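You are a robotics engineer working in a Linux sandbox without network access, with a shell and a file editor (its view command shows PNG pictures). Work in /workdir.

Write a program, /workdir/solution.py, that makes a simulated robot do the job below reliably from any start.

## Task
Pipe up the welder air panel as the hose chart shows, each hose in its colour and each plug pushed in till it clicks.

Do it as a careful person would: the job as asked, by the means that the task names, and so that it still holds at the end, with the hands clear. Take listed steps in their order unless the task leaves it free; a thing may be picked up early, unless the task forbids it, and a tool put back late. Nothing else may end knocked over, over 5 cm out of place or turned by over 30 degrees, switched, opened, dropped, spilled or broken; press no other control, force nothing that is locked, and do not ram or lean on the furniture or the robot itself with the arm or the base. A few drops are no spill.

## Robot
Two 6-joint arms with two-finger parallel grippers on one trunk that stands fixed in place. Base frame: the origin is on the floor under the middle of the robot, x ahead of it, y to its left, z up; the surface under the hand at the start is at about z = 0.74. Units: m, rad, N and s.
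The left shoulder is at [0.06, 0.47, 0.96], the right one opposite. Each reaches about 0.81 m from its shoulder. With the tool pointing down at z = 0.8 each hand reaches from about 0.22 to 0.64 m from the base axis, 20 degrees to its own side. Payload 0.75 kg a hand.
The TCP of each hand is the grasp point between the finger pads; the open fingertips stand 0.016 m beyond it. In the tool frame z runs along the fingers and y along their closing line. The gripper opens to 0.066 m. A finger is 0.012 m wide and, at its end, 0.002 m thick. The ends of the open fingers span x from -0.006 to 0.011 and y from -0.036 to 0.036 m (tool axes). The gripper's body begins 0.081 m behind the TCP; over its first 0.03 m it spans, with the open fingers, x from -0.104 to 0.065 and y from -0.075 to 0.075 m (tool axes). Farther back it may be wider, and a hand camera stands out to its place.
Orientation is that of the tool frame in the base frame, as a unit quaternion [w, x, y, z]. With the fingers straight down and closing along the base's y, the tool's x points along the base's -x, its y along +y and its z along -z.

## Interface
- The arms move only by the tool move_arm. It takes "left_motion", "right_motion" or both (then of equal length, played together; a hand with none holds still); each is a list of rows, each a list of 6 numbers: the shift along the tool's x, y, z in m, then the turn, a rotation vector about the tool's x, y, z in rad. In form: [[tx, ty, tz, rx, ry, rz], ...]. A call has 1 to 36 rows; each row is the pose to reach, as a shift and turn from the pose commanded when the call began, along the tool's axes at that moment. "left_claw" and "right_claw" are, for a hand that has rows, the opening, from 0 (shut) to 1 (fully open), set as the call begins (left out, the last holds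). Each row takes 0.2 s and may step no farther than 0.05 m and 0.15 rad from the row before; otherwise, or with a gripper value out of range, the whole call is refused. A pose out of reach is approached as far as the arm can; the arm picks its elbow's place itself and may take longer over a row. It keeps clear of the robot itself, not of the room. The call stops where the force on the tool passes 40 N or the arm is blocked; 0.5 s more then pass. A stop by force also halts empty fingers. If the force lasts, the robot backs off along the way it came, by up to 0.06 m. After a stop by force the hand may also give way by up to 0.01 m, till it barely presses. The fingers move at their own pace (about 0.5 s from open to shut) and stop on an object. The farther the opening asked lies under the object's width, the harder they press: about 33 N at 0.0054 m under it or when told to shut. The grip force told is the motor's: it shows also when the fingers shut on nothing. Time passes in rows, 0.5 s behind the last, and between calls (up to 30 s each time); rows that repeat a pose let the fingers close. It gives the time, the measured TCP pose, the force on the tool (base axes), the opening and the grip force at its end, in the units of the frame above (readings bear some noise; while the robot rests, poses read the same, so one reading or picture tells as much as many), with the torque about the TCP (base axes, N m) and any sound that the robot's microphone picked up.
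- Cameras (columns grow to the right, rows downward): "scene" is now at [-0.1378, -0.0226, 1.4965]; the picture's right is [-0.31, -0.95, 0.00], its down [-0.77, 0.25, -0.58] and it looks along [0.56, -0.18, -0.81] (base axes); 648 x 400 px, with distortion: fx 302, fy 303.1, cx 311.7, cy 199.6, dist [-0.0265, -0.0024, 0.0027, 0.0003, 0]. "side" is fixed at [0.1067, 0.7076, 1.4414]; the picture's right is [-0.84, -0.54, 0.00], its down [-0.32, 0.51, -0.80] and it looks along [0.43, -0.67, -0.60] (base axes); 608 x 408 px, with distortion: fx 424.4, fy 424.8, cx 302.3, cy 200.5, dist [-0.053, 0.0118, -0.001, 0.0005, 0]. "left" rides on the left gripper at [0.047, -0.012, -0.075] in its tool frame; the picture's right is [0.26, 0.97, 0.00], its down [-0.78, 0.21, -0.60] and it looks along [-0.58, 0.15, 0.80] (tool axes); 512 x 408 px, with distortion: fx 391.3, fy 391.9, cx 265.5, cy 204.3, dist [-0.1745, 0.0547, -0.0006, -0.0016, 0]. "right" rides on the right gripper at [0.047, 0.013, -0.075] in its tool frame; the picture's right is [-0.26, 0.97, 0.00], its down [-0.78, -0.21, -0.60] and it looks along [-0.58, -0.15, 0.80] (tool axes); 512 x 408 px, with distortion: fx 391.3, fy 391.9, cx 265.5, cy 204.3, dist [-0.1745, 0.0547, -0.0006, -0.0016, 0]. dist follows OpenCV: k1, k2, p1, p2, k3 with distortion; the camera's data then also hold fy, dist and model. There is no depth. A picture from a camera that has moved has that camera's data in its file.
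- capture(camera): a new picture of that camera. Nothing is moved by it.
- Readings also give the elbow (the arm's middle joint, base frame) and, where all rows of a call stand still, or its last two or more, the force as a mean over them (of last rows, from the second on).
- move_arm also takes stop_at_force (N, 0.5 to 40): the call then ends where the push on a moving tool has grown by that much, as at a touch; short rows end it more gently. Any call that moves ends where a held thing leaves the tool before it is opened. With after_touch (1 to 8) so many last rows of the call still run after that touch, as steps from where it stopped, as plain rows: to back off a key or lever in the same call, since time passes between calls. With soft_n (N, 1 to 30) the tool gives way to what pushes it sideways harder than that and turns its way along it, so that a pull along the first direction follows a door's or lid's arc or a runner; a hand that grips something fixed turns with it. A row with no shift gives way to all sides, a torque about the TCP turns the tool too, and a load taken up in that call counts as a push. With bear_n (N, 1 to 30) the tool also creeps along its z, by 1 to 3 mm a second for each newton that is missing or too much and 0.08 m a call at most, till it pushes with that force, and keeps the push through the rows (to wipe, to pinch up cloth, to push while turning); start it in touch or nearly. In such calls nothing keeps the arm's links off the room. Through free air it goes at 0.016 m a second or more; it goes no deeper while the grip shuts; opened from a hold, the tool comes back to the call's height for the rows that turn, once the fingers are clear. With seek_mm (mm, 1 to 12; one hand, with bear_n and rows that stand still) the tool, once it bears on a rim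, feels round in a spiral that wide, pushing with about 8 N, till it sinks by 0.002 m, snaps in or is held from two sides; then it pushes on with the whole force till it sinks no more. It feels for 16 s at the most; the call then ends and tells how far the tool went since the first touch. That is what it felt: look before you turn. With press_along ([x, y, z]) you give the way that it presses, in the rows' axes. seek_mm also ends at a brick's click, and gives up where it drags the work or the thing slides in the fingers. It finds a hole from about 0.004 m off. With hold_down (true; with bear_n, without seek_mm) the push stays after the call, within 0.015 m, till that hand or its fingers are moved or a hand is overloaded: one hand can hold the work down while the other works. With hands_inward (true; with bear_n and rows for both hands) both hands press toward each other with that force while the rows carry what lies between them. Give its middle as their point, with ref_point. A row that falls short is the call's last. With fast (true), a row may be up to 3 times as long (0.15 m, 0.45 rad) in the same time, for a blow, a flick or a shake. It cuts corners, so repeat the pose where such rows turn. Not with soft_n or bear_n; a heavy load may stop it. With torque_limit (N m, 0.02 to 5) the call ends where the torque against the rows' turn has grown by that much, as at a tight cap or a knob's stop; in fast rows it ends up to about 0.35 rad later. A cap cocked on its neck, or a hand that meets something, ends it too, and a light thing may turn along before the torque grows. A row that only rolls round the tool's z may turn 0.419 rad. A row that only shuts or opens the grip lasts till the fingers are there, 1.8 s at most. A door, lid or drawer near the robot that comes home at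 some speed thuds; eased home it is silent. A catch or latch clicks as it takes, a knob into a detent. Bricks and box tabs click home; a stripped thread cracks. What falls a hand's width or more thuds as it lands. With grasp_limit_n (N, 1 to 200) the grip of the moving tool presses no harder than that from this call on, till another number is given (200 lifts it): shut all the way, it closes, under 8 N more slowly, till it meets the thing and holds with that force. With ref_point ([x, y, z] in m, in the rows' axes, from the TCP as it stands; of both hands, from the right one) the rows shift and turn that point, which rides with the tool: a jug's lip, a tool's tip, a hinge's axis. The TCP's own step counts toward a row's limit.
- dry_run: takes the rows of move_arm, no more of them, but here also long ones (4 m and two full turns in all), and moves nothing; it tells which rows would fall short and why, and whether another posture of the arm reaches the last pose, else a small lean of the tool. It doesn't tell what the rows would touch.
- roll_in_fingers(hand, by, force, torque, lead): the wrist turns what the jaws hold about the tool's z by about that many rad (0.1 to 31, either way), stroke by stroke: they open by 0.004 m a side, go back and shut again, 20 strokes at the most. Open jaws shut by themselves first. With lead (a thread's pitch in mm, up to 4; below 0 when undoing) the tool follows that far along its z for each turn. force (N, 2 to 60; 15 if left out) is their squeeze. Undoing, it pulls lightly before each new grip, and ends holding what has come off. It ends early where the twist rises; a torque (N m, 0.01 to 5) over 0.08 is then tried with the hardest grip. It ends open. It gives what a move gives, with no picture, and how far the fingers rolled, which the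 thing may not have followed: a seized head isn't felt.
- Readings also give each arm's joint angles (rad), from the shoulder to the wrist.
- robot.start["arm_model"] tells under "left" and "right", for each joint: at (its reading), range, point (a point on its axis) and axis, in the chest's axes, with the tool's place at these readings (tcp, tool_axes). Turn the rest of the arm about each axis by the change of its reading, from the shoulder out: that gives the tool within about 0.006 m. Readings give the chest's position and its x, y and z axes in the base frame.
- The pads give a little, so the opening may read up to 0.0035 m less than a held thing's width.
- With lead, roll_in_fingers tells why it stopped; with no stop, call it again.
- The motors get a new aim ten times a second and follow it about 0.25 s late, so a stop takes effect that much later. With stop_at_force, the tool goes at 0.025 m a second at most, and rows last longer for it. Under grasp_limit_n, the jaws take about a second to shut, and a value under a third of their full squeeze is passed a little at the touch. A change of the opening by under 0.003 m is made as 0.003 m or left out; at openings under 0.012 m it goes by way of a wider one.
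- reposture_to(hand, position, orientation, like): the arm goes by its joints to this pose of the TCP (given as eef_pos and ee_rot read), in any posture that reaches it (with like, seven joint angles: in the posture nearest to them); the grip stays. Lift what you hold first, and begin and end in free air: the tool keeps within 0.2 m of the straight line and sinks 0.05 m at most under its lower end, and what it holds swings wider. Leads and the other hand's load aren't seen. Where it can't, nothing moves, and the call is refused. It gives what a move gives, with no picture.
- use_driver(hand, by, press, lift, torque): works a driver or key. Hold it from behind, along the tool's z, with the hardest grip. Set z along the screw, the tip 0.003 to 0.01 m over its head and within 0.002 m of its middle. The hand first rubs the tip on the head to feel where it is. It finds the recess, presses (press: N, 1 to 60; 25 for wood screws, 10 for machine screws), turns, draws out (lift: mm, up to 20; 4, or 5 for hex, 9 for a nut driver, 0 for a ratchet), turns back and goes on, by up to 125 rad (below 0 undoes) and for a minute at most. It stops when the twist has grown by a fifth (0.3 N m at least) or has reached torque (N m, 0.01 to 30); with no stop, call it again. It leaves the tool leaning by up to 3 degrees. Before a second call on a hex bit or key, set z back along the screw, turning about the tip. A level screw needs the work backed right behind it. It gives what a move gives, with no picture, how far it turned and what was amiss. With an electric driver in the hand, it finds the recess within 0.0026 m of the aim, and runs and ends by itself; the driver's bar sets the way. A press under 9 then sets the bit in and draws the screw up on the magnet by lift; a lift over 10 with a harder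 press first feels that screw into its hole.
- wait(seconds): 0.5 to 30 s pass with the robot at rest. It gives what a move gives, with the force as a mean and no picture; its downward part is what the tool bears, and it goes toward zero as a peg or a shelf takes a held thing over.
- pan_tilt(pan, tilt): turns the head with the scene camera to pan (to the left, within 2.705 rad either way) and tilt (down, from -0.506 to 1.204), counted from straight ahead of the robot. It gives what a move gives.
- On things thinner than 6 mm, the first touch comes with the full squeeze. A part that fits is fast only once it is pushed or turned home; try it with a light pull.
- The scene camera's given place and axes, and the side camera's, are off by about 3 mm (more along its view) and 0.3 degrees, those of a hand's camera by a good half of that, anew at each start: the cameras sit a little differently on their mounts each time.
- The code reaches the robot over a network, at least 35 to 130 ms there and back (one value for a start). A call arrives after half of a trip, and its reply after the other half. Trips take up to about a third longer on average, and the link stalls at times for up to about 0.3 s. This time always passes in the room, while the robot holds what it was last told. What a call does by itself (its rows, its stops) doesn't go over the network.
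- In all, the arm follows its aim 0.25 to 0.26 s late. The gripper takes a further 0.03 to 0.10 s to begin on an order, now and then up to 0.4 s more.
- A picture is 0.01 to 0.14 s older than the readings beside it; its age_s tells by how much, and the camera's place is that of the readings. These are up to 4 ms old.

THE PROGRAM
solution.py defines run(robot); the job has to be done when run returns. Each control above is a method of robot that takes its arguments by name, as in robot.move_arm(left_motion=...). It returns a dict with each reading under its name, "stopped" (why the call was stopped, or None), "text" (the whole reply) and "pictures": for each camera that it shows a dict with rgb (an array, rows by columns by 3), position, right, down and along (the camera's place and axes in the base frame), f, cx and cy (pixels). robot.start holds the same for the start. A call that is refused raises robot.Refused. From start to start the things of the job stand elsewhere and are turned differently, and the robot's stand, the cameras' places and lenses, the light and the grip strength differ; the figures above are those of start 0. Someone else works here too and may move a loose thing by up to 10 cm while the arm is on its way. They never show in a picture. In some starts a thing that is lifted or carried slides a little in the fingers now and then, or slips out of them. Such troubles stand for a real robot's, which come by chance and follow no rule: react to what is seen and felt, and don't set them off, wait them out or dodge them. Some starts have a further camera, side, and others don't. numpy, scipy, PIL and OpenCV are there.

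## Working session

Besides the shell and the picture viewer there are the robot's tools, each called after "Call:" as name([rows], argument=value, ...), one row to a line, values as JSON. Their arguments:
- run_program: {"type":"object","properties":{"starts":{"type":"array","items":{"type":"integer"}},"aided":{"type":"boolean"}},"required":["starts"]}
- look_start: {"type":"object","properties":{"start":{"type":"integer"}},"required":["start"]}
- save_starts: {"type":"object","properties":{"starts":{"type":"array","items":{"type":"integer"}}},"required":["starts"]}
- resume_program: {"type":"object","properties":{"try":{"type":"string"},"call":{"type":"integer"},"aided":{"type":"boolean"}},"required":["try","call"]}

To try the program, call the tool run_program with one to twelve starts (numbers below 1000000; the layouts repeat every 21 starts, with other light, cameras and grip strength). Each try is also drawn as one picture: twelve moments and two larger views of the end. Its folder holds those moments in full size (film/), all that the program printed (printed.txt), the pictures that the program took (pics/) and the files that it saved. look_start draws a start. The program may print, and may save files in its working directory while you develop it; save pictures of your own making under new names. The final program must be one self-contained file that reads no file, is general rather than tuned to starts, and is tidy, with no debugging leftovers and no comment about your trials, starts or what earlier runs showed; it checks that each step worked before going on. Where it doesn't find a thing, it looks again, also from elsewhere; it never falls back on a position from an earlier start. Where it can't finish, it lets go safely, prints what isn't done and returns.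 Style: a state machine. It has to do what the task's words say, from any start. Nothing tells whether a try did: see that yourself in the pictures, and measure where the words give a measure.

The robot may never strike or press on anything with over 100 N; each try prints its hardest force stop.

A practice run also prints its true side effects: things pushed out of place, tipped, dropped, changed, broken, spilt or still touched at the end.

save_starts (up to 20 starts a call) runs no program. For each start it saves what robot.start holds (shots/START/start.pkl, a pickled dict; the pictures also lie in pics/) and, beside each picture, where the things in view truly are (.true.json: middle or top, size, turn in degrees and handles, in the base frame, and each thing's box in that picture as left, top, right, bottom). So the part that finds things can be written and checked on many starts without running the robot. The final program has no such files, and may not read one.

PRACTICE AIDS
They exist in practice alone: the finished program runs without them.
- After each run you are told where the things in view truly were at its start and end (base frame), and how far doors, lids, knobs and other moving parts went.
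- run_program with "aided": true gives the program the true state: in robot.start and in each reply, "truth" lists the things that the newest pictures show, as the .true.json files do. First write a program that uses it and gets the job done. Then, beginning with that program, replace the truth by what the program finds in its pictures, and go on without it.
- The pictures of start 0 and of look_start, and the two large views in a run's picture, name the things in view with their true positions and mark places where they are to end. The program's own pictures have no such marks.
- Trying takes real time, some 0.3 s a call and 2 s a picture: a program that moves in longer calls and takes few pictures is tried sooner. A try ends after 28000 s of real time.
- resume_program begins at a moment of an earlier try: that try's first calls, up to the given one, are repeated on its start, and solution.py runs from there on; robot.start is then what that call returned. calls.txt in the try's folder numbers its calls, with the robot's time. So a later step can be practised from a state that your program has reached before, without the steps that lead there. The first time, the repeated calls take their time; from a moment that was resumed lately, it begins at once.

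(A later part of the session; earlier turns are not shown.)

```bash
cd /workdir; ls; wc -l src/*; cat build.sh; cat src/a_base.py
```

```text
build.sh
dev
pics
runs
shots
solution.py
src
src_008
src_010
start0
  240 src/a_base.py
   96 src/b_panel.py
  284 src/b_plug.py
   57 src/b_sheet.py
  315 src/c_arm.py
  274 src/d_plan.py
  419 src/e_job.py
 1685 total
#!/bin/bash
# usage: build.sh LIMIT [extra files]   (dev build)   |   build.sh final
cd /workdir
if [ "$1" = final ]; then cat src/[a-z]_*.py > solution.py; exit; fi
L=$1; shift
python - "$L" "$@" <<'P'
import sys,glob
s=''.join(open(f).read() for f in sorted(glob.glob('src/[a-z]_*.py')))
if 'def read_chart' not in s: s+=open('dev/stub.py').read()
s+=open('dev/tail.py').read().replace('LIMIT_PLACEHOLDER',sys.argv[1]).replace('EXTRA_PLACEHOLDER',''.join(open(f).read() for f in sys.argv[2:]))
open('solution.py','w').write(s); compile(s,'s','exec')
P
"""Pipes up the welder air panel as its hose chart shows.

The head camera finds the panel and reads the chart. The hand cameras find the plugs, and the
blue rings of the ports serve to calibrate each arm's joint readings while it works.
"""
import contextlib
import enum
import functools
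import itertools
import typing

import cv2
import numpy as np
from scipy import ndimage
from scipy.linalg import block_diag
from scipy.optimize import linear_sum_assignment
from scipy.spatial.distance import cdist
from scipy.spatial.transform import Rotation

MM = 0.001
AHEAD, LEFT, UP = np.eye(3)
HANDS = ("left", "right")
COLOURS = ("red", "blue", "yellow", "green", "black")

# The bench and the panel's make: ports per block from left to right, and their spacing.
TABLE_Z = 0.74
BLOCKS = (2, 3, 1, 4, 1, 3, 2)
PORT_PITCH, BLOCK_PITCH, PORT_HEIGHT = 42 * MM, 54 * MM, 50 * MM
RING_RADIUS, RING_INSIDE = 10.5 * MM, 6.05 * MM
PANEL_TOP = 0.14

# A plug, along its axis from the seam between the coloured sleeve and the steel barrel.
PLUG_RADIUS = 8 * MM
BOOT_END, SLEEVE_END, BARREL_END, TIP = -26 * MM, -18 * MM, 12 * MM, 28 * MM
REST_Z, SEATED_DEPTH = TABLE_Z + PLUG_RADIUS, TIP - BARREL_END

# A hose's length from seam to seam, its radius, and the step in which it is traced.
HOSE_LENGTH, HOSE_RADIUS, HOSE_STEP = 0.4, 3 * MM, 6 * MM

# The hull of one finger in tool axes, with y counted outward from its pad.
FINGER = MM * np.array([[7, 0, 17], [7, 1.5, 17], [-3, 0, 16.5], [-22, 5, -50], [-22, 30, -50],
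                        [20, 30, -50], [15, 3, -50]])
FULL_OPENING = 66 * MM

# How many setbacks it takes until a plug is given up.
PATIENCE = 12


class Trouble(Exception):
    """A step did not work out."""


# ---------------------------------------------------------------- geometry

def unit(v):
    return v / np.maximum(np.linalg.norm(v, axis=-1, keepdims=True), 1e-12)


def turn(vector):
    return cv2.Rodrigues(np.array(vector, float))[0]


def turn_vector(matrix):
    return Rotation.from_matrix(matrix).as_rotvec()


def pose(rotation=np.eye(3), position=(0, 0, 0)):
    result = np.eye(4)
    result[:3, :3], result[:3, 3] = rotation, position
    return result


def place(frame, points):
    return np.asarray(points, float) @ frame[:3, :3].T + frame[:3, 3]


def shifted(frame, shift):
    return pose(frame[:3, :3], frame[:3, 3] + shift)


def between(first, second, share):
    spin = turn_vector(first[:3, :3].T @ second[:3, :3])
    return pose(first[:3, :3] @ turn(spin * share), first[:3, 3] + share * (second - first)[:3, 3])


def heading(yaw, pitch=0.0):
    yaw, pitch = np.broadcast_arrays(yaw, pitch)
    return np.stack([np.cos(yaw) * np.cos(pitch), np.sin(yaw) * np.cos(pitch), np.sin(pitch)], -1)


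def upright(axis):
    """The axes (forward, left, up) of a thing that points along axis."""
    left = unit(np.cross(UP, axis))
    return np.column_stack([axis, left, np.cross(axis, left)])


def sample(image, pixels):
    """Bilinear samples of an image at pixels of any shape (..., 2)."""
    flat = pixels.reshape(-1, 2).astype(np.float32)
    count = len(flat)
    grid = np.resize(flat, (count // 512 + 1, 512, 2))
    values = cv2.remap(image, grid, None, cv2.INTER_LINEAR, borderMode=cv2.BORDER_REPLICATE)
    return values.reshape((-1,) + image.shape[2:])[:count].reshape(pixels.shape[:-1] + image.shape[2:])


class Plug:
    """Where a plug is: its seam and the way that it points."""

    def __init__(self, colour, seam, axis, score=0.0):
        self.colour, self.seam, self.axis, self.score = colour, np.array(seam), unit(np.array(axis)), score

    def at(self, along):
        return self.seam + along * self.axis

    def axes(self):
        """Its axes (forward, left, up), with left as near to y as can be."""
        up = unit(np.cross(self.axis, [0, 1, 0]))
        return np.column_stack([self.axis, np.cross(up, self.axis), up])

    def moved(self, frame):
        return Plug(self.colour, place(frame, self.seam), frame[:3, :3] @ self.axis, self.score)

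    def hulls(self):
        """Corners of three convex bodies that make it up: the nipple, the body and the boot."""
        angles = np.arange(8) * np.pi / 4
        circle = np.column_stack([np.cos(angles), np.sin(angles)]) @ upright(self.axis)[:, 1:].T
        parts = ((BARREL_END, TIP, 3.5 * MM), (SLEEVE_END, BARREL_END, 8.5 * MM), (-45 * MM, SLEEVE_END, 5 * MM))
        return [np.vstack([self.at(first) + radius * circle, self.at(last) + radius * circle])
                for first, last, radius in parts]


class Panel:
    """The row of ports; its frame has x into the ports, y to the left and z up."""

    STEPS = [step for size in BLOCKS for step in [BLOCK_PITCH] + [PORT_PITCH] * (size - 1)]
    SIDEWAYS = np.cumsum(STEPS).mean() - np.cumsum(STEPS)

    def __init__(self, x, y, yaw, z):
        self.frame = pose(turn(UP * yaw), (x, y, z))
        self.inward, self.left = self.frame[:3, 0], self.frame[:3, 1]
        self.middle = self.frame[:3, 3]
        self.ports = self.middle + self.SIDEWAYS[:, None] * self.left

    def local(self, points):
        return (points - self.middle) @ self.frame[:3, :3]

    def depth(self, plug, port):
        """How deep the plug's tip is in this port; below 0 if it is anywhere else."""
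        depth, *beside = self.local(plug.at(TIP)) - self.local(self.ports[port])
        return depth if np.hypot(*beside) < 5 * MM else -np.inf

    def seated(self, colour, port):
        """The plug as it sits when it is home in this port."""
        return Plug(colour, self.ports[port] - BARREL_END * self.inward, self.inward)


# ---------------------------------------------------------------- pictures

class View:
    """A picture, its camera, and per colour a map of how much each pixel has it."""

    def __init__(self, picture):
        self.rgb = np.asarray(picture["rgb"], np.float32) / 255
        self.smooth = cv2.GaussianBlur(self.rgb, (0, 0), 0.6)
        axes = np.column_stack([picture["right"], picture["down"], picture["along"]])
        self.frame = pose(Rotation.from_matrix(axes).as_matrix(), picture["position"])
        self.focal = np.array([picture["f"], picture.get("fy", picture["f"])], float)
        self.centre = np.array([picture["cx"], picture["cy"]], float)
        self.lens = np.array(picture.get("dist", np.zeros(5)), float)
        self.size = np.array(self.rgb.shape[1::-1])
        self.open = np.ones(self.rgb.shape[:2], np.float32)
        self.open[[0, 1, -2, -1]] = self.open[:, [0, 1, -2, -1]] = 0
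        self.maps = {}

    @property
    def eye(self):
        return self.frame[:3, 3]

    def distort(self, x, y):
        k1, k2, p1, p2, k3 = self.lens
        r2 = np.minimum(x * x + y * y, 2.0)
        scale = 1 + r2 * (k1 + r2 * (k2 + r2 * k3))
        return (x * scale + 2 * p1 * x * y + p2 * (r2 + 2 * x * x),
                y * scale + p1 * (r2 + 2 * y * y) + 2 * p2 * x * y)

    def project(self, points, frame=None):
        frame = self.frame if frame is None else frame
        seen = (points - frame[:3, 3]) @ frame[:3, :3]
        depth = np.maximum(seen[..., 2], 1e-3)
        x, y = np.clip(seen[..., 0] / depth, -3, 3), np.clip(seen[..., 1] / depth, -3, 3)
        return np.stack(self.distort(x, y), -1) * self.focal + self.centre

    def rays(self, pixels):
        wanted = (np.asarray(pixels, float) - self.centre) / self.focal
        ideal = wanted.copy()
        for _ in range(8):
            ideal += wanted - np.stack(self.distort(ideal[..., 0], ideal[..., 1]), -1)
        return unit(np.concatenate([ideal, np.ones_like(ideal[..., :1])], -1)) @ self.frame[:3, :3].T

    def on_plane(self, pixels, point, normal):
        rays = self.rays(pixels)
        return self.eye + rays * (((point - self.eye) @ normal) / (rays @ normal))[..., None]

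    def visible(self, pixels):
        return sample(self.open, pixels) > 0.99

    def hide(self, points, margin):
        """Blanks out the convex body with these corners, grown by margin pixels."""
        pairs = np.array(list(itertools.combinations(points, 2)))
        edges = pairs[:, :1] + np.linspace(0, 1, 9)[:, None] * (pairs[:, 1:] - pairs[:, :1])
        hull = cv2.convexHull(self.project(edges.reshape(-1, 3)).astype(np.int32))
        cv2.fillConvexPoly(self.open, hull, 0)
        cv2.polylines(self.open, [hull], True, 0, 2 * margin + 1)

    def colour(self, name):
        """From 0 to 1, how surely each pixel has this hose colour."""
        if name not in self.maps:
            self.maps[name] = np.clip(self.blackness() if name == "black" else self.tint(name), 0, 1).astype(np.float32)
        return self.maps[name]

    def tint(self, name):
        red, green, blue = np.moveaxis(self.smooth, -1, 0)
        lead, low, high = {"red": (red - np.maximum(green, blue), 0.22, 0.52),
                           "blue": (blue - np.maximum(red, green), 0.12, 0.38),
                           "green": (green - np.maximum(red, blue), 0.08, 0.32),
                           "yellow": (np.minimum(red, green) - blue, 0.22, 0.43)}[name]
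        return (lead / (self.smooth.max(-1) + 0.03) - low) / (high - low)

    def blackness(self):
        """Dark and grey, unlike a shadow, which has the bench's hue; thin highlights are smoothed over."""
        level = self.smooth.mean(-1)
        hue = self.smooth / (level[..., None] + 0.03)
        hue -= hue.mean(-1, keepdims=True)
        grey = np.median(hue[level < np.percentile(level, 12)], axis=0)
        tinge = np.linalg.norm(cv2.GaussianBlur(hue, (0, 0), 1.0) - grey, axis=-1)
        width = 1 + 2 * int(1.5 * MM * self.focal[0] / max(self.eye[2] - TABLE_Z, 0.1))
        level = cv2.morphologyEx(level, cv2.MORPH_OPEN, cv2.getStructuringElement(cv2.MORPH_ELLIPSE, (width, width)))
        return (1 - level / np.percentile(level, 88) - 2 * np.maximum(tinge - 0.03, 0)) / 0.9
```

```bash
cd /workdir; cat src/b_plug.py
```

```text
# ---------------------------------------------------------------- the plugs

def probe_table():
    """Points on and beside a plug as (along, lean, spread, sideways, part).

    A point lies at along + lean * c + spread * |c| on the axis, c being the cotangent of the
    angle between the axis and the line of sight.
    """
    rows = []
    for side in (-6, -3, 0, 3, 6):
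        height = np.sqrt(64 - side ** 2)
        rows += [(-17.5 * (1 - f), height * f, -height * (1 - f), side, 0) for f in (0.1, 0.37, 0.63, 0.9)]
        rows += [(along, height, 0, side, 1) for along in (2, 5.5, 9)]
    for sign in (-1, 1):
        rows += [(along, 0, 0, 10 * sign, 2) for along in (-16, -11, -6, -1)]
        rows += [(along, 0, -3, 7.3 * sign, 3) for along in (-20.5, -24)]
        rows += [(along, 0, -3, 1.2 * sign, 4) for along in (-22, -26, -30)]
    rows = np.array(rows)
    return rows[:, :4].T * MM, rows[:, 4] == np.arange(5)[:, None]


PROBES, PROBE_PARTS = probe_table()

# A plug's radius along its axis, its rims as (along, radius, way out, kind, degrees between points),
# and the stations at which its flanks are sought.
PROFILE = MM * np.array([[-34, -26.1, -26, -18.1, -18, -17, 11.5, 12, 12.1, 20, 22, 25, 27, 28],
                         [3, 3, 3.6, 5, 7, 8, 8, 7.6, 2.8, 2.8, 3.2, 3.1, 2.2, 0]])
RIMS = ((0, 8, 1, "seam", 9), (-17.4, 7.7, -1, "coloured", 10), (11.8, 7.8, 1, "steel", 12),
        (-18, 5.05, 1, "crease", 18), (-26, 3.5, 1, "crease", 24))
FLANKS = np.array([-30, -27.5, -24.5, -22, -19.5, -15, -12.5, -10, -7.5, -5, -2.5, 2, 4.5, 7, 9.5, 15, 22.5])


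def plug_score(view, colour, seams, axes):
    """For each pose, how well the picture shows a plug there: 1 is a perfect match."""
    sight = unit(seams - view.eye)
    cosine = np.clip((sight * axes).sum(-1, keepdims=True), -0.95, 0.95)
    cot = cosine / np.sqrt(1 - cosine ** 2)
    along = PROBES[0] + PROBES[1] * cot + PROBES[2] * np.abs(cot)
    sideways = unit(np.cross(sight, axes))
    pixels = view.project(seams[:, None] + along[..., None] * axes[:, None] + PROBES[3][:, None] * sideways[:, None])
    seen = view.visible(pixels).astype(np.float32)
    values = sample(view.colour(colour), pixels)
    if colour == "black":
        values = np.clip((values - 0.42) / 0.28, 0, 1)
    unseen = np.array([0.4, 0.6, 0.2, 0.2, 0.7], np.float32)
    share = ((values * seen) @ PROBE_PARTS.T + ((1 - seen) @ PROBE_PARTS.T) * unseen) / PROBE_PARTS.sum(1)
    return share @ [1.0, -0.6, -0.6, -0.25, 0.3] - 0.3


def climb(view, colour, build, values, spans, rounds=4):
    """Searches the parameters of build(values) -> (seams, axes) for the best plug_score."""
    draws = np.random.default_rng(0).uniform(-1, 1, (rounds, 300, len(values)))
    draws[:, 0] = 0
    for k in range(rounds):
        trials = values + draws[k] * spans * 0.55 ** k
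        scores = plug_score(view, colour, *build(trials))
        values = trials[scores.argmax()]
    seams, axes = build(values[None])
    return Plug(colour, seams[0], axes[0], scores.max())


def pierces(starts, ways, sign):
    """Whether rays in a plug's own axes meet its body, ahead of their starts (sign 1) or behind (-1)."""
    steps = sign * np.arange(1, 50) * MM
    points = starts[:, None] + steps[:, None] * ways[:, None]
    radii = np.interp(points[..., 0], *PROFILE, left=0, right=0)
    return (np.hypot(points[..., 1], points[..., 2]) < radii - 0.15 * MM).any(1)


def outline(plug, eye):
    """The edges of a plug that the eye sees.

    Gives points in the plug's own axes, the way across the edge at each, and whether its colour ends there.
    """
    eye = (eye - plug.seam) @ upright(plug.axis)
    forward, near = np.array([1.0, 0, 0]), unit(eye * [0, 1, 1])
    sideways = np.cross(forward, near)
    rows = []
    for along, radius, way, kind, step in RIMS:
        angles = np.radians(np.arange(-180, 180, step))[:, None]
        radial = np.cos(angles) * near + np.sin(angles) * sideways
        points = MM * (along * forward + radius * radial)
        across = unit(np.cross(np.cross(forward, radial), points - eye))
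        across *= way * np.sign(across[:, :1])
        rows += [(point, out, kind) for point, out in zip(points, across) if abs(out[0]) > 0.15]
    for along in FLANKS * MM:
        radius = np.interp(along, *PROFILE)
        cosine = min(radius / np.hypot(*eye[1:]), 1)
        for sign in (-1, 1):
            out = cosine * near + sign * np.sqrt(1 - cosine ** 2) * sideways
            rows.append((along * forward + radius * out, out, "coloured" if along < 0 else "steel"))
    ball = (TIP - 3 * MM) * forward
    ahead = unit(np.cross(sideways, ball - eye))
    for angle in np.radians(np.arange(-75, 76, 15)):
        out = np.cos(angle) * ahead * np.sign(ahead[0]) + np.sin(angle) * sideways
        rows.append((ball + 3 * MM * out, out, "steel"))
    points, across, kinds = (np.array(column) for column in zip(*rows))
    beside = points + 0.5 * MM * across * np.isin(kinds, ("coloured", "steel"))[:, None]
    sight = unit(points - eye)
    free = ~pierces(beside, sight, 1) | np.isin(kinds, ("seam", "crease"))
    kept = free & ~pierces(beside, sight, -1)
    return points[kept], across[kept], np.isin(kinds[kept], ("coloured", "seam"))


def fit_plug(view, plug, axes, middle, slack, reaches=(2.5, 1.8, 1.2, 0.8)):
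    """Fits a plug's outline to the picture's edges; its score tells the share of them that is found.

    The plug is expected at middle, pointing along the first of axes; slack tells how far off it may
    be along the three axes and in its turn about the second and third.
    """
    def build(values):
        return Plug(plug.colour, middle + axes @ values[:3], axes @ heading(values[4], values[3]))

    local = axes.T @ plug.axis
    values = np.append(axes.T @ (plug.seam - middle), [np.arcsin(local[2]), np.arctan2(local[1], local[0])])
    pixel = np.linalg.norm(plug.seam - view.eye) / view.focal[0]
    for reach in reaches:
        now = build(values)
        body, across, coloured = outline(now, view.eye)
        frame = pose(upright(now.axis), now.seam)
        starts = view.project(place(frame, body))
        normals = unit(view.project(place(frame, body + MM * across)) - starts)
        span = reach * MM / pixel + 1
        steps = np.arange(-span - 2, span + 2.01, 0.5)
        pixels = starts[:, None] + steps[:, None] * normals[:, None]
        rgb = ndimage.gaussian_filter1d(sample(view.smooth, pixels), 1.4, axis=1, order=1)
        strength = np.linalg.norm(rgb, axis=2)
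        share = sample(view.colour(plug.colour), pixels)
        drop = np.clip(np.roll(share, 4, 1) - np.roll(share, -4, 1), 0, 0.5) * 2
        strength[coloured] *= (0.1 + drop)[coloured]
        best = (strength * np.exp(-0.5 * (steps / span) ** 2))[:, 4:-4].argmax(1) + 4
        rows = np.arange(len(body))
        peak = strength[rows[:, None], best[:, None] + np.arange(-2, 3)] ** 2
        offsets = steps[best] + 0.5 * (peak @ np.arange(-2, 3)) / (peak.sum(1) + 1e-12)
        seen = view.visible(starts) & view.visible(starts + 3 * normals)
        weights = seen * np.minimum(strength[rows, best] / np.where(coloured, 0.02, 0.012), 1)

        def misses(trial):
            moved = build(trial)
            spin = turn(np.cross(now.axis, moved.axis)) @ frame[:3, :3]
            return ((view.project(moved.seam + body @ spin.T) - starts) * normals).sum(1) - offsets

        slopes, first = jacobian(misses, values), values
        for _ in range(6):
            miss = slopes @ (values - first) - offsets
            trust = weights / (1 + (miss / (0.5 + 0.2 * reach * MM / pixel)) ** 2) ** 2
            pull = 1 / np.array(slack) ** 2 / (1 + (values / slack / 2) ** 2)
            values = values - np.linalg.solve((slopes.T * trust) @ slopes + np.diag(pull),
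                                              slopes.T @ (trust * miss) + pull * values)
    plug = build(values)
    plug.score = np.sum(np.sqrt(weights) / (1 + (miss / (0.8 + 0.15 * MM / pixel)) ** 4)) / max(seen.sum(), 30)
    return plug


def fit_held(view, expected):
    """The plug between the fingers, in tool axes; expected is about where it should be."""
    guess, axes = expected.moved(view.tool), view.tool[:3, :3] @ expected.axes()
    starts = [guess]
    for pitch in np.radians(np.arange(-27, 28, 9)):
        def build(trials):
            return guess.seam + trials @ axes.T, np.tile(axes @ heading(0, pitch), (len(trials), 1))

        starts.append(climb(view, expected.colour, build, np.zeros(3), [10 * MM, 3 * MM, 6 * MM]))
    for _ in range(3):
        fits = [fit_plug(view, start, axes, guess.seam, [5 * MM, 1.5 * MM, 3 * MM, 0.15, 0.02]) for start in starts]
        best = max(fits, key=lambda plug: plug.score - 0.15 * np.linalg.norm(plug.axis - guess.axis))
        if best.score > 0.76:
            break
        sight = unit(best.seam - view.eye)
        starts = [best] + [Plug(best.colour, best.seam + depth * MM * sight, turn(pitch * axes[:, 1]) @ best.axis)
                           for depth in (-8, -3, 3, 8) for pitch in (-0.1, 0, 0.1)]
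    return best.moved(np.linalg.inv(view.tool))


def sleeve_spots(view, colour):
    """Pixels in the middle of patches of this colour that are about as thick as a sleeve."""
    inside = ((view.colour(colour) > 0.56) & (view.open > 0)).astype(np.uint8)
    inside = cv2.morphologyEx(inside, cv2.MORPH_CLOSE, np.ones((3, 3), np.uint8))
    depth = cv2.GaussianBlur(cv2.distanceTransform(inside, cv2.DIST_L2, 5), (0, 0), 1.0)
    rows, columns = np.nonzero((depth == ndimage.maximum_filter(depth, 9)) & (depth > 1))
    pixels = np.column_stack([columns, rows]).astype(float)
    sink = -view.rays(pixels)[:, 2]
    distance = (view.eye[2] - TABLE_Z - PLUG_RADIUS) / np.maximum(sink, 1e-3)
    thickness = depth[rows, columns] * distance / view.focal[0]
    kept = []
    for k in np.argsort(-thickness):
        apart = all(np.linalg.norm(pixels[k] - pixels[j]) > 1.2 * depth[rows[j], columns[j]] for j in kept)
        if apart and 3.8 * MM < thickness[k] < 22 * MM and distance[k] < 1.5:
            kept.append(k)
    return pixels[kept]


def fit_lying(view, plug):
    """Fits a plug that is expected to lie on the bench about here; its score is for edges and colours together."""
    middle = np.append(plug.seam[:2], REST_Z)
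    plug = fit_plug(view, plug, upright(unit(plug.axis * [1, 1, 0])), middle, [0.02, 0.02, 1.5 * MM, 0.06, 0.3])
    plug.score = 0.65 * plug.score + 0.35 * plug_score(view, plug.colour, plug.seam[None], plug.axis[None])[0]
    return plug


def refit(view, plug):
    """The best fit close to a guess."""
    shifts = MM * np.array([(0, 0, 0), (-4, 0, 0), (4, 0, 0), (0, -3, 0), (0, 3, 0), (-3, 0, 4), (3, 0, 4)])
    fits = [fit_lying(view, plug.moved(pose(position=shift))) for shift in shifts @ upright(plug.axis).T]
    return max(fits, key=lambda fit: fit.score)


def guess_plugs(view, colour, panel):
    """Rough poses of plugs on the bench, from the patches of their colour."""
    for pixel in sleeve_spots(view, colour):
        ray, ground = view.rays(pixel), view.on_plane(pixel, UP * REST_Z, UP)
        if not (-0.45 < panel.local(ground)[0] < 0.01 and abs(ground[1]) < 0.7):
            continue

        def build(trials):
            axes = heading(trials[:, 3], trials[:, 4])
            middles = ground + np.outer(trials[:, 2] / ray[2], ray) + trials[:, :2] @ np.eye(3)[:2]
            return middles - SLEEVE_END / 2 * axes, axes

        trials = np.array([(dx, dy, 0, yaw, 0) for yaw in np.radians(np.arange(0, 360, 12))
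                           for dx in (-3 * MM, 0, 3 * MM) for dy in (-3 * MM, 0, 3 * MM)])
        scores = plug_score(view, colour, *build(trials))
        if scores.max() > 0.2:
            for spans in ([4 * MM, 4 * MM, 0, 0.25, 0], [4 * MM, 4 * MM, 9 * MM, 0.25, 0.2]):
                yield climb(view, colour, build, trials[scores.argmax()], spans)


def find_plugs(view, colour, panel, hints=()):
    """The loose plugs of this colour that the picture shows, the surest first; hints are where some were before."""
    plugs = [fit_lying(view, guess) for guess in guess_plugs(view, colour, panel) if guess.score > 0.3]
    plugs += [refit(view, hint) for hint in hints if view.visible(view.project(hint.seam))]
    kept = []
    for plug in sorted(plugs, key=lambda plug: -plug.score):
        if all(np.linalg.norm(plug.at(-9 * MM) - other.at(-9 * MM)) > 16 * MM for other in kept):
            plug = refit(view, plug) if 0.42 < plug.score < 0.72 else plug
            in_front = panel.local(np.array([plug.at(TIP), plug.at(-0.04)]))[:, 0].max() < 8 * MM
            if in_front and plug.score > (0.6 if colour == "black" else 0.52):
                kept.append(plug)
    return kept


def find_in_port(view, colour, panel, port):
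    """The plug of this colour that sticks in a port, however deep, or None."""
    home, axes = panel.seated(colour, port), panel.frame[:3, :3]
    if port in view.rings or not view.visible(view.project(home.seam)):
        return None

    def build(trials):
        return home.seam + trials @ axes.T, np.tile(home.axis, (len(trials), 1))

    guess = climb(view, colour, build, np.array([-4 * MM, 0, 0]), [9 * MM, 4 * MM, 2 * MM])
    plug = max((fit_plug(view, start, axes, home.seam, [0.01, 3 * MM, 1.5 * MM, 0.03, 0.03]) for start in (guess, home)),
               key=lambda fit: fit.score)
    depth, sideways, rise = (plug.seam - home.seam) @ axes
    plausible = -SEATED_DEPTH < depth < 4 * MM and np.hypot(sideways, rise) < 3.5 * MM
    tinted = colour == "black" or plug_score(view, colour, plug.seam[None], plug.axis[None])[0] > 0.25
    return plug if plausible and tinted and plug.score > 0.5 else None


def trace_hose(view, plug, length):
    """Follows the hose this far from a plug's boot, over the bench or sagging from a port.

    Gives a row for each step: the point, the heading toward the plug, and how well the hose shows there.
    """
    shade, bends = view.colour(plug.colour) * view.open, np.linspace(-0.36, 0.36, 9)
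    start = plug.at(BOOT_END)
    rise, reach = (start[2] - TABLE_Z - HOSE_RADIUS, 0.22) if start[2] > TABLE_Z + 0.03 else (5 * MM, 0.04)
    paths, scores = np.array([[[*start, np.arctan2(plug.axis[1], plug.axis[0]), 1]]]), np.zeros(1)
    for along in np.arange(1, length / HOSE_STEP + 0.5) * HOSE_STEP:
        yaws = (paths[:, -1, 3, None] + bends).ravel()
        points = np.repeat(paths[:, -1, :3], len(bends), axis=0) - HOSE_STEP * heading(yaws)
        points[:, 2] = TABLE_Z + HOSE_RADIUS + rise * max(1 - (along / reach) ** 2, 0)
        offsets = np.array([0, 1.5, -1.5, 6.5, -6.5])[:, None, None] * MM * heading(yaws + np.pi / 2)
        pixels = view.project(points + offsets)
        shades = sample(shade, pixels)
        ridge = shades[:3].mean(0) - 0.4 * shades[3:].sum(0)
        trials = (scores[:, None] - 2 * bends ** 2).ravel() + np.where(view.visible(pixels[0]), ridge, 0.15)
        order = np.argsort(-trials)
        cells = np.round(np.column_stack([points[order, :2] / (2 * MM), yaws[order] / 0.15]))
        kept = order[np.sort(np.unique(cells, axis=0, return_index=True)[1])[:300]]
        rows = np.column_stack([points, yaws, ridge])[kept]
        paths, scores = np.concatenate([paths[kept // len(bends)], rows[:, None]], axis=1), trials[kept]
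    return paths[0, 1:]
```

```bash
cd /workdir; cat src/c_arm.py
```

```text
# ---------------------------------------------------------------- the arms

class Chain:
    """The kinematics of one arm: swing, lift and elbow, then a wrist of twist, bend and spin."""

    USED = [0, 1, 3, 4, 5, 6]

    def __init__(self, model, chest, side):
        points = np.vstack([model["point"], model["tcp"]])[[1, 3, 5, 7]] + chest
        self.signs = np.array([-side, 1, 1, -side, 1, -side])
        self.low, self.high = np.array(model["range"])[self.USED].T
        self.shoulder = points[0]
        self.upper, self.fore, self.hand = np.linalg.norm(np.diff(points, axis=0), axis=1)
        upper = (points[1] - points[0]) @ turn(UP * self.signs[0] * model["at"][0])
        self.crank = np.arctan2(upper[0], upper[2]) - model["at"][1]

    def forward(self, joints):
        swing, lift, elbow, twist, bend, spin = joints * self.signs
        base = turn(UP * swing)
        upper, fore = base @ turn(LEFT * (lift + self.crank)), base @ turn(LEFT * (lift + elbow))
        axes = fore @ turn(UP * twist) @ turn(LEFT * bend) @ turn(UP * spin)
        return pose(axes, self.shoulder + self.upper * upper[:, 2] + self.fore * fore[:, 2] + self.hand * axes[:, 2])

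    def inverse(self, tool, branch):
        """The joint angles for a tool pose with the wrist bent to this side (1 or -1), or None."""
        wrist = tool[:3, 3] - self.hand * tool[:3, 2] - self.shoulder
        span = np.linalg.norm(wrist)
        if not 0.05 < span < self.upper + self.fore:
            return None
        swing, slope = np.arctan2(wrist[1], wrist[0]), np.arccos(wrist[2] / span)
        excess = (self.upper ** 2 - self.fore ** 2) / span
        lift = slope - np.arccos((span + excess) / (2 * self.upper)) - self.crank
        pitch = slope + np.arccos((span - excess) / (2 * self.fore))
        rest = (turn(UP * swing) @ turn(LEFT * pitch)).T @ tool[:3, :3]
        twist = np.arctan2(branch * rest[1, 2], branch * rest[0, 2])
        spin = np.arctan2(branch * rest[2, 1], -branch * rest[2, 0])
        bend = branch * np.arccos(np.clip(rest[2, 2], -1, 1))
        return self.signs * [swing, lift, pitch - lift, twist, bend, spin]


class Calibration:
    """A Kalman filter over the panel's place and, per arm, its joints' errors and its camera's seat.

    A joint's error is a lasting zero and a play that changes as the arm moves.
    """

    PANEL = np.array([8 * MM, 7 * MM, 0.012, 0.5 * MM])
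    ZEROS = np.array([0.025, 0.01, 0.01, 0.05, 0.04, 0.05])
    PLAY = np.array([0.0015, 0.0015, 0.0015, 0.003, 0.003, 0.003])
    SEAT = np.array([2 * MM] * 3 + [0.003] * 3)

    def __init__(self, panel):
        self.state = np.concatenate([panel, np.zeros(36)])
        self.spread = np.diag(np.concatenate([self.PANEL] + [self.ZEROS, self.PLAY, self.SEAT] * 2) ** 2)
        self.postures = dict.fromkeys(HANDS, np.zeros(6))

    @property
    def panel(self):
        return Panel(*self.state[:4])

    @staticmethod
    def slots(arm):
        return np.append(np.arange(4), 4 + 18 * HANDS.index(arm.hand) + np.arange(18))

    def errors(self, arm):
        return self.state[self.slots(arm)[4:16]].reshape(2, 6).sum(0)

    def frames(self, arm, values=None):
        """The true poses of the arm's tool and camera."""
        values = self.state[self.slots(arm)] if values is None else values
        tool = arm.chain.forward(arm.joints + values[4:10] + values[10:16])
        return tool, tool @ pose(turn(values[19:22]), values[16:19]) @ arm.mount

    def fade(self, arm):
        """Forgets the play as far as the arm has moved since its last picture."""
        kept = 0.95 * np.exp(-np.linalg.norm(arm.joints - self.postures[arm.hand]) / 0.5)
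        play = self.slots(arm)[10:16]
        self.postures[arm.hand] = arm.joints
        self.state[play] *= kept
        self.spread[play] *= kept
        self.spread[:, play] *= kept
        self.spread[play, play] += (1 - kept ** 2) * self.PLAY ** 2

    def learn(self, arm, view):
        """Learns from the rings in a hand picture; gives the ports whose rings it has used."""
        slots = self.slots(arm)
        prior, spread = self.state[slots], self.spread[np.ix_(slots, slots)]

        def expected(values):
            ports, camera = Panel(*values[:4]).ports, self.frames(arm, values)[1]
            distances = np.linalg.norm(ports - camera[:3, 3], axis=1)
            return np.column_stack([view.project(ports, camera), np.log(distances)]).ravel()

        def fit(rings):
            rows = np.concatenate([3 * port + np.arange(3) for port in rings])
            readings = np.concatenate([ring[0] for ring in rings.values()])
            noise, values = block_diag(*[ring[1] for ring in rings.values()]), prior
            for _ in range(3):
                slopes = jacobian(expected, values)[rows]
                surprise = readings - expected(values)[rows] + slopes @ (values - prior)
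                weight = np.linalg.inv(slopes @ spread @ slopes.T + noise)
                values = prior + spread @ slopes.T @ weight @ surprise
            return surprise @ weight @ surprise, slopes, weight, surprise

        panel = self.panel
        seen = [(spot[0], measure_ring(view, panel, place(panel.frame, np.append(0, spot))))
                for spot in spot_rings(view, panel)]
        seen = [(across, ring) for across, ring in seen if ring is not None]
        namings = set()
        for shift in np.arange(-0.05, 0.051, 0.004):
            misses = np.abs(np.array([across + shift for across, _ in seen])[:, None] - Panel.SIDEWAYS)
            namings.add(tuple((k, row.argmin()) for k, row in enumerate(misses) if row.min() < 0.012))
        fits = []
        for naming in namings - {()}:
            rings = {port: seen[k][1] for k, port in naming}
            cost, *rest = fit(rings)
            if cost < 25 + 8 * len(rings):
                fits.append((cost - 20 * len(rings), rings, rest))
        if not fits:
            return []
        _, rings, (slopes, weight, surprise) = min(fits, key=lambda entry: entry[0])
        gain = self.spread[:, slots] @ slopes.T @ weight
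        self.state = self.state + gain @ surprise
        self.spread = self.spread - gain @ slopes @ self.spread[slots]
        return sorted(rings)


class Arm:
    """One arm: what it reads, where it truly is, what it holds, and moves in true poses."""

    # How far each joint gives way to a torque, in rad per N m.
    GIVE = np.array([4.7, 3.6, 2.5, 16, 4.5, 30]) * 1e-3

    def __init__(self, robot, hand):
        self.robot, self.hand = robot, hand
        self.side = 1 if hand == "left" else -1
        self.chain = Chain(robot.start["arm_model"][hand], robot.start["chest position"], self.side)
        self.calibration = self.held = None
        self.learnt_lag = np.zeros((2, 6))
        self.take(robot.start)
        self.aim, self.astray = self.read, True
        self.mount = np.linalg.inv(self.read) @ View(robot.start["pictures"][hand]).frame

    def take(self, reply):
        w, x, y, z = reply[self.hand + "_ee_rot"]
        self.branch = 1 if reply[self.hand + "_joint angles"][5] > 0 else -1
        self.read = pose(Rotation.from_quat([x, y, z, w]).as_matrix(), reply[self.hand + "_eef_pos"])
        self.gap = reply[self.hand + "_finger_gap"]
        self.force = np.array(reply[self.hand + "_ft_force"])

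    @property
    def joints(self):
        return self.chain.inverse(self.read, self.branch)

    @property
    def errors(self):
        return np.zeros(6) if self.calibration is None else self.calibration.errors(self)

    @property
    def tool(self):
        return self.chain.forward(self.joints + self.errors)

    def lags(self, joints):
        """How far friction and weight make each joint trail its aim when it rises and when it falls."""
        lever = self.chain.upper * np.sin(joints[1] + self.chain.crank)
        return self.learnt_lag + 1e-3 * np.array([[4, 1 - 25 * lever, 0.5, 2, 5, 1.5],
                                                  [-4, -24 - 95 * lever, -11.5, -2, -4, -1.5]])

    def give(self, force, point):
        """How far each joint gives way when this point of the tool presses with this force."""
        return self.GIVE * (force @ jacobian(lambda joints: place(self.chain.forward(joints), point), self.joints + self.errors))

    def solve(self, goal, branch):
        """The joint readings at which the tool is truly at goal, or None if the arm works badly there."""
        joints = self.chain.inverse(goal, branch)
        if joints is None:
            return None
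        joints = joints - self.errors
        inside = np.all((joints > self.chain.low + 0.04) & (joints < self.chain.high - 0.04))
        return joints if inside and joints[2] > 0.6 and branch * joints[4] > 0.2 and abs(joints[3]) < 2.5 else None

    def resting(self, joints):
        """The pose to command so that the arm comes to rest at these joint readings."""
        return self.chain.forward(joints + self.lags(joints).mean(0))

    def jump(self, joints):
        """Goes to a posture by the joints, after which the commanded pose is known exactly."""
        if joints is None:
            raise Trouble("the pose is out of reach")
        aim = self.resting(joints)
        x, y, z, w = Rotation.from_matrix(aim[:3, :3]).as_quat().tolist()
        self.take(self.robot.reposture_to(hand=self.hand, position=aim[:3, 3].tolist(), orientation=[w, x, y, z],
                                          like=np.insert(joints, 2, 0).tolist()))
        self.aim, self.astray = aim, False

    def send(self, aims, opening=None):
        """Commands read poses, one a row."""
        steps = [np.linalg.inv(self.aim) @ aim for aim in aims]
        order = {self.hand + "_motion": [np.append(step[:3, 3], turn_vector(step[:3, :3])).tolist() for step in steps]}
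        if opening is not None:
            order[self.hand + "_claw"] = float(np.clip(opening / FULL_OPENING, 0, 1))
        reply = self.robot.move_arm(**order)
        self.take(reply)
        self.aim = aims[-1]
        if "now the measured one" in reply["text"]:
            self.aim, self.astray = self.resting(self.joints), True
        return reply

    @property
    def lead(self):
        """How far each joint's aim is ahead of it now."""
        return self.chain.inverse(self.aim, self.branch) - self.joints

    def slide(self, goal, lead, pulse=False):
        """One short step to a true pose with this lead, which is exact while no joint turns back.

        A pulse stays there for a moment only and takes the step back.
        """
        joints = self.chain.inverse(goal, self.branch)
        if joints is None:
            raise Trouble("the pose is out of reach")
        aim = self.chain.forward(joints - self.errors + lead)
        aims = [between(self.aim, aim, share) for share in shares(self.aim, aim, 0.04, 0.12)]
        return self.send(aims + [aim, aim] + aims[::-1] + [self.aim] if pulse else aims)

    def grip(self, opening):
        self.send([self.aim] * 2, opening)

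    def path(self, goals, step):
        """Joint angles along straight lines through true poses; bad stretches are bridged by the joints."""
        stations, tool = [self.joints], self.tool
        for goal in goals:
            for share in shares(tool, goal, step, 0.12):
                joints = self.solve(between(tool, goal, share), self.branch)
                if joints is not None:
                    count = int(np.abs(joints - stations[-1]).max() / 0.2) + 1
                    stations += list(np.linspace(stations[-1], joints, count + 1)[1:])
            tool = goal
        if joints is None:
            raise Trouble("the pose is out of reach")
        return stations

    def move(self, goals, step=0.04, opening=None, rest=0):
        """Moves the tool through true poses, leading each joint by its lag."""
        stations = self.path(goals, step)
        way, aims = np.zeros(6), [self.aim]
        for before, joints in zip(stations, stations[1:]):
            way = np.where(np.abs(joints - before) > 7e-4, np.sign(joints - before), way)
            rising, falling = self.lags(joints)
            aim = self.chain.forward(joints + (rising * (1 + way) + falling * (1 - way)) / 2)
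            aims += [between(aims[-1], aim, share) for share in shares(aims[-1], aim, 0.048, 0.145)]
        aims = aims[1:] + aims[-1:] * rest
        for first in range(0, len(aims), 36):
            reply = self.send(aims[first:first + 36], opening)
            if reply["stopped"]:
                break
        return reply

    def travel(self, goals, **options):
        """A move through free air, which has to arrive."""
        reply = self.move(goals, **options)
        if reply["stopped"]:
            raise Trouble("the move was stopped: " + str(reply["stopped"]))
        if np.linalg.norm((self.tool - goals[-1])[:3, 3]) > 0.02:
            self.astray = True
            raise Trouble("the hand did not arrive")

    def settle(self, goal, point, tolerance):
        """Corrects until this point of the tool is at its goal, learning what the joints' lags are.

        Where the fingers stand on something, they only ease off.
        """
        for _ in range(3):
            if self.force[2] > 14:
                self.move([shifted(goal, ((self.tool - goal)[2, 3] + 0.3 * MM) * UP)], rest=1)
                return
            if np.linalg.norm(place(self.tool, point) - place(goal, point)) < tolerance:
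                return
            start, wanted = self.joints, self.solve(goal, self.branch)
            self.travel([goal], rest=1)
            miss = np.clip(wanted - self.joints, -0.004, 0.004) * (self.force[2] < 9)
            for row, sign in enumerate((1, -1)):
                self.learnt_lag[row] += np.where(sign * (wanted - start) > 7e-4, 0.6 * miss, 0)
            self.learnt_lag = np.clip(self.learnt_lag, -0.008, 0.008)

    def look(self, hidden=()):
        """A picture from the hand's camera, placed where it truly is, with these plugs blanked out.

        It also measures how the held plug lies between the fingers.
        """
        view = View(self.robot.capture(camera=self.hand)["pictures"][self.hand])
        self.read = view.frame @ np.linalg.inv(self.mount)
        self.calibration.fade(self)
        view.tool, view.frame = self.calibration.frames(self)
        for side in (-1, 1):
            view.hide(place(view.tool, (FINGER + [0, self.gap / 2, 0]) * [1, side, 1]), 4)
        held = [] if self.held is None else [fit_held(view, self.held).moved(view.tool)]
        for plug in held + list(hidden):
            for corners in plug.hulls():
                view.hide(corners, 1)
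        before = view.frame
        view.rings = self.calibration.learn(self, view)
        view.tool, view.frame = self.calibration.frames(self)
        for plug in held:
            self.held = plug.moved(np.linalg.inv(view.tool) @ view.frame @ np.linalg.inv(before))
        return view


def shares(first, second, step, angle):
    """Equal parts of the way between two poses, none longer than step or turning more than angle."""
    spin = np.linalg.norm(turn_vector(first[:3, :3].T @ second[:3, :3]))
    count = int(np.ceil(max(np.linalg.norm((second - first)[:3, 3]) / step, spin / angle, 1e-6)))
    return np.arange(1, count + 1) / count
```

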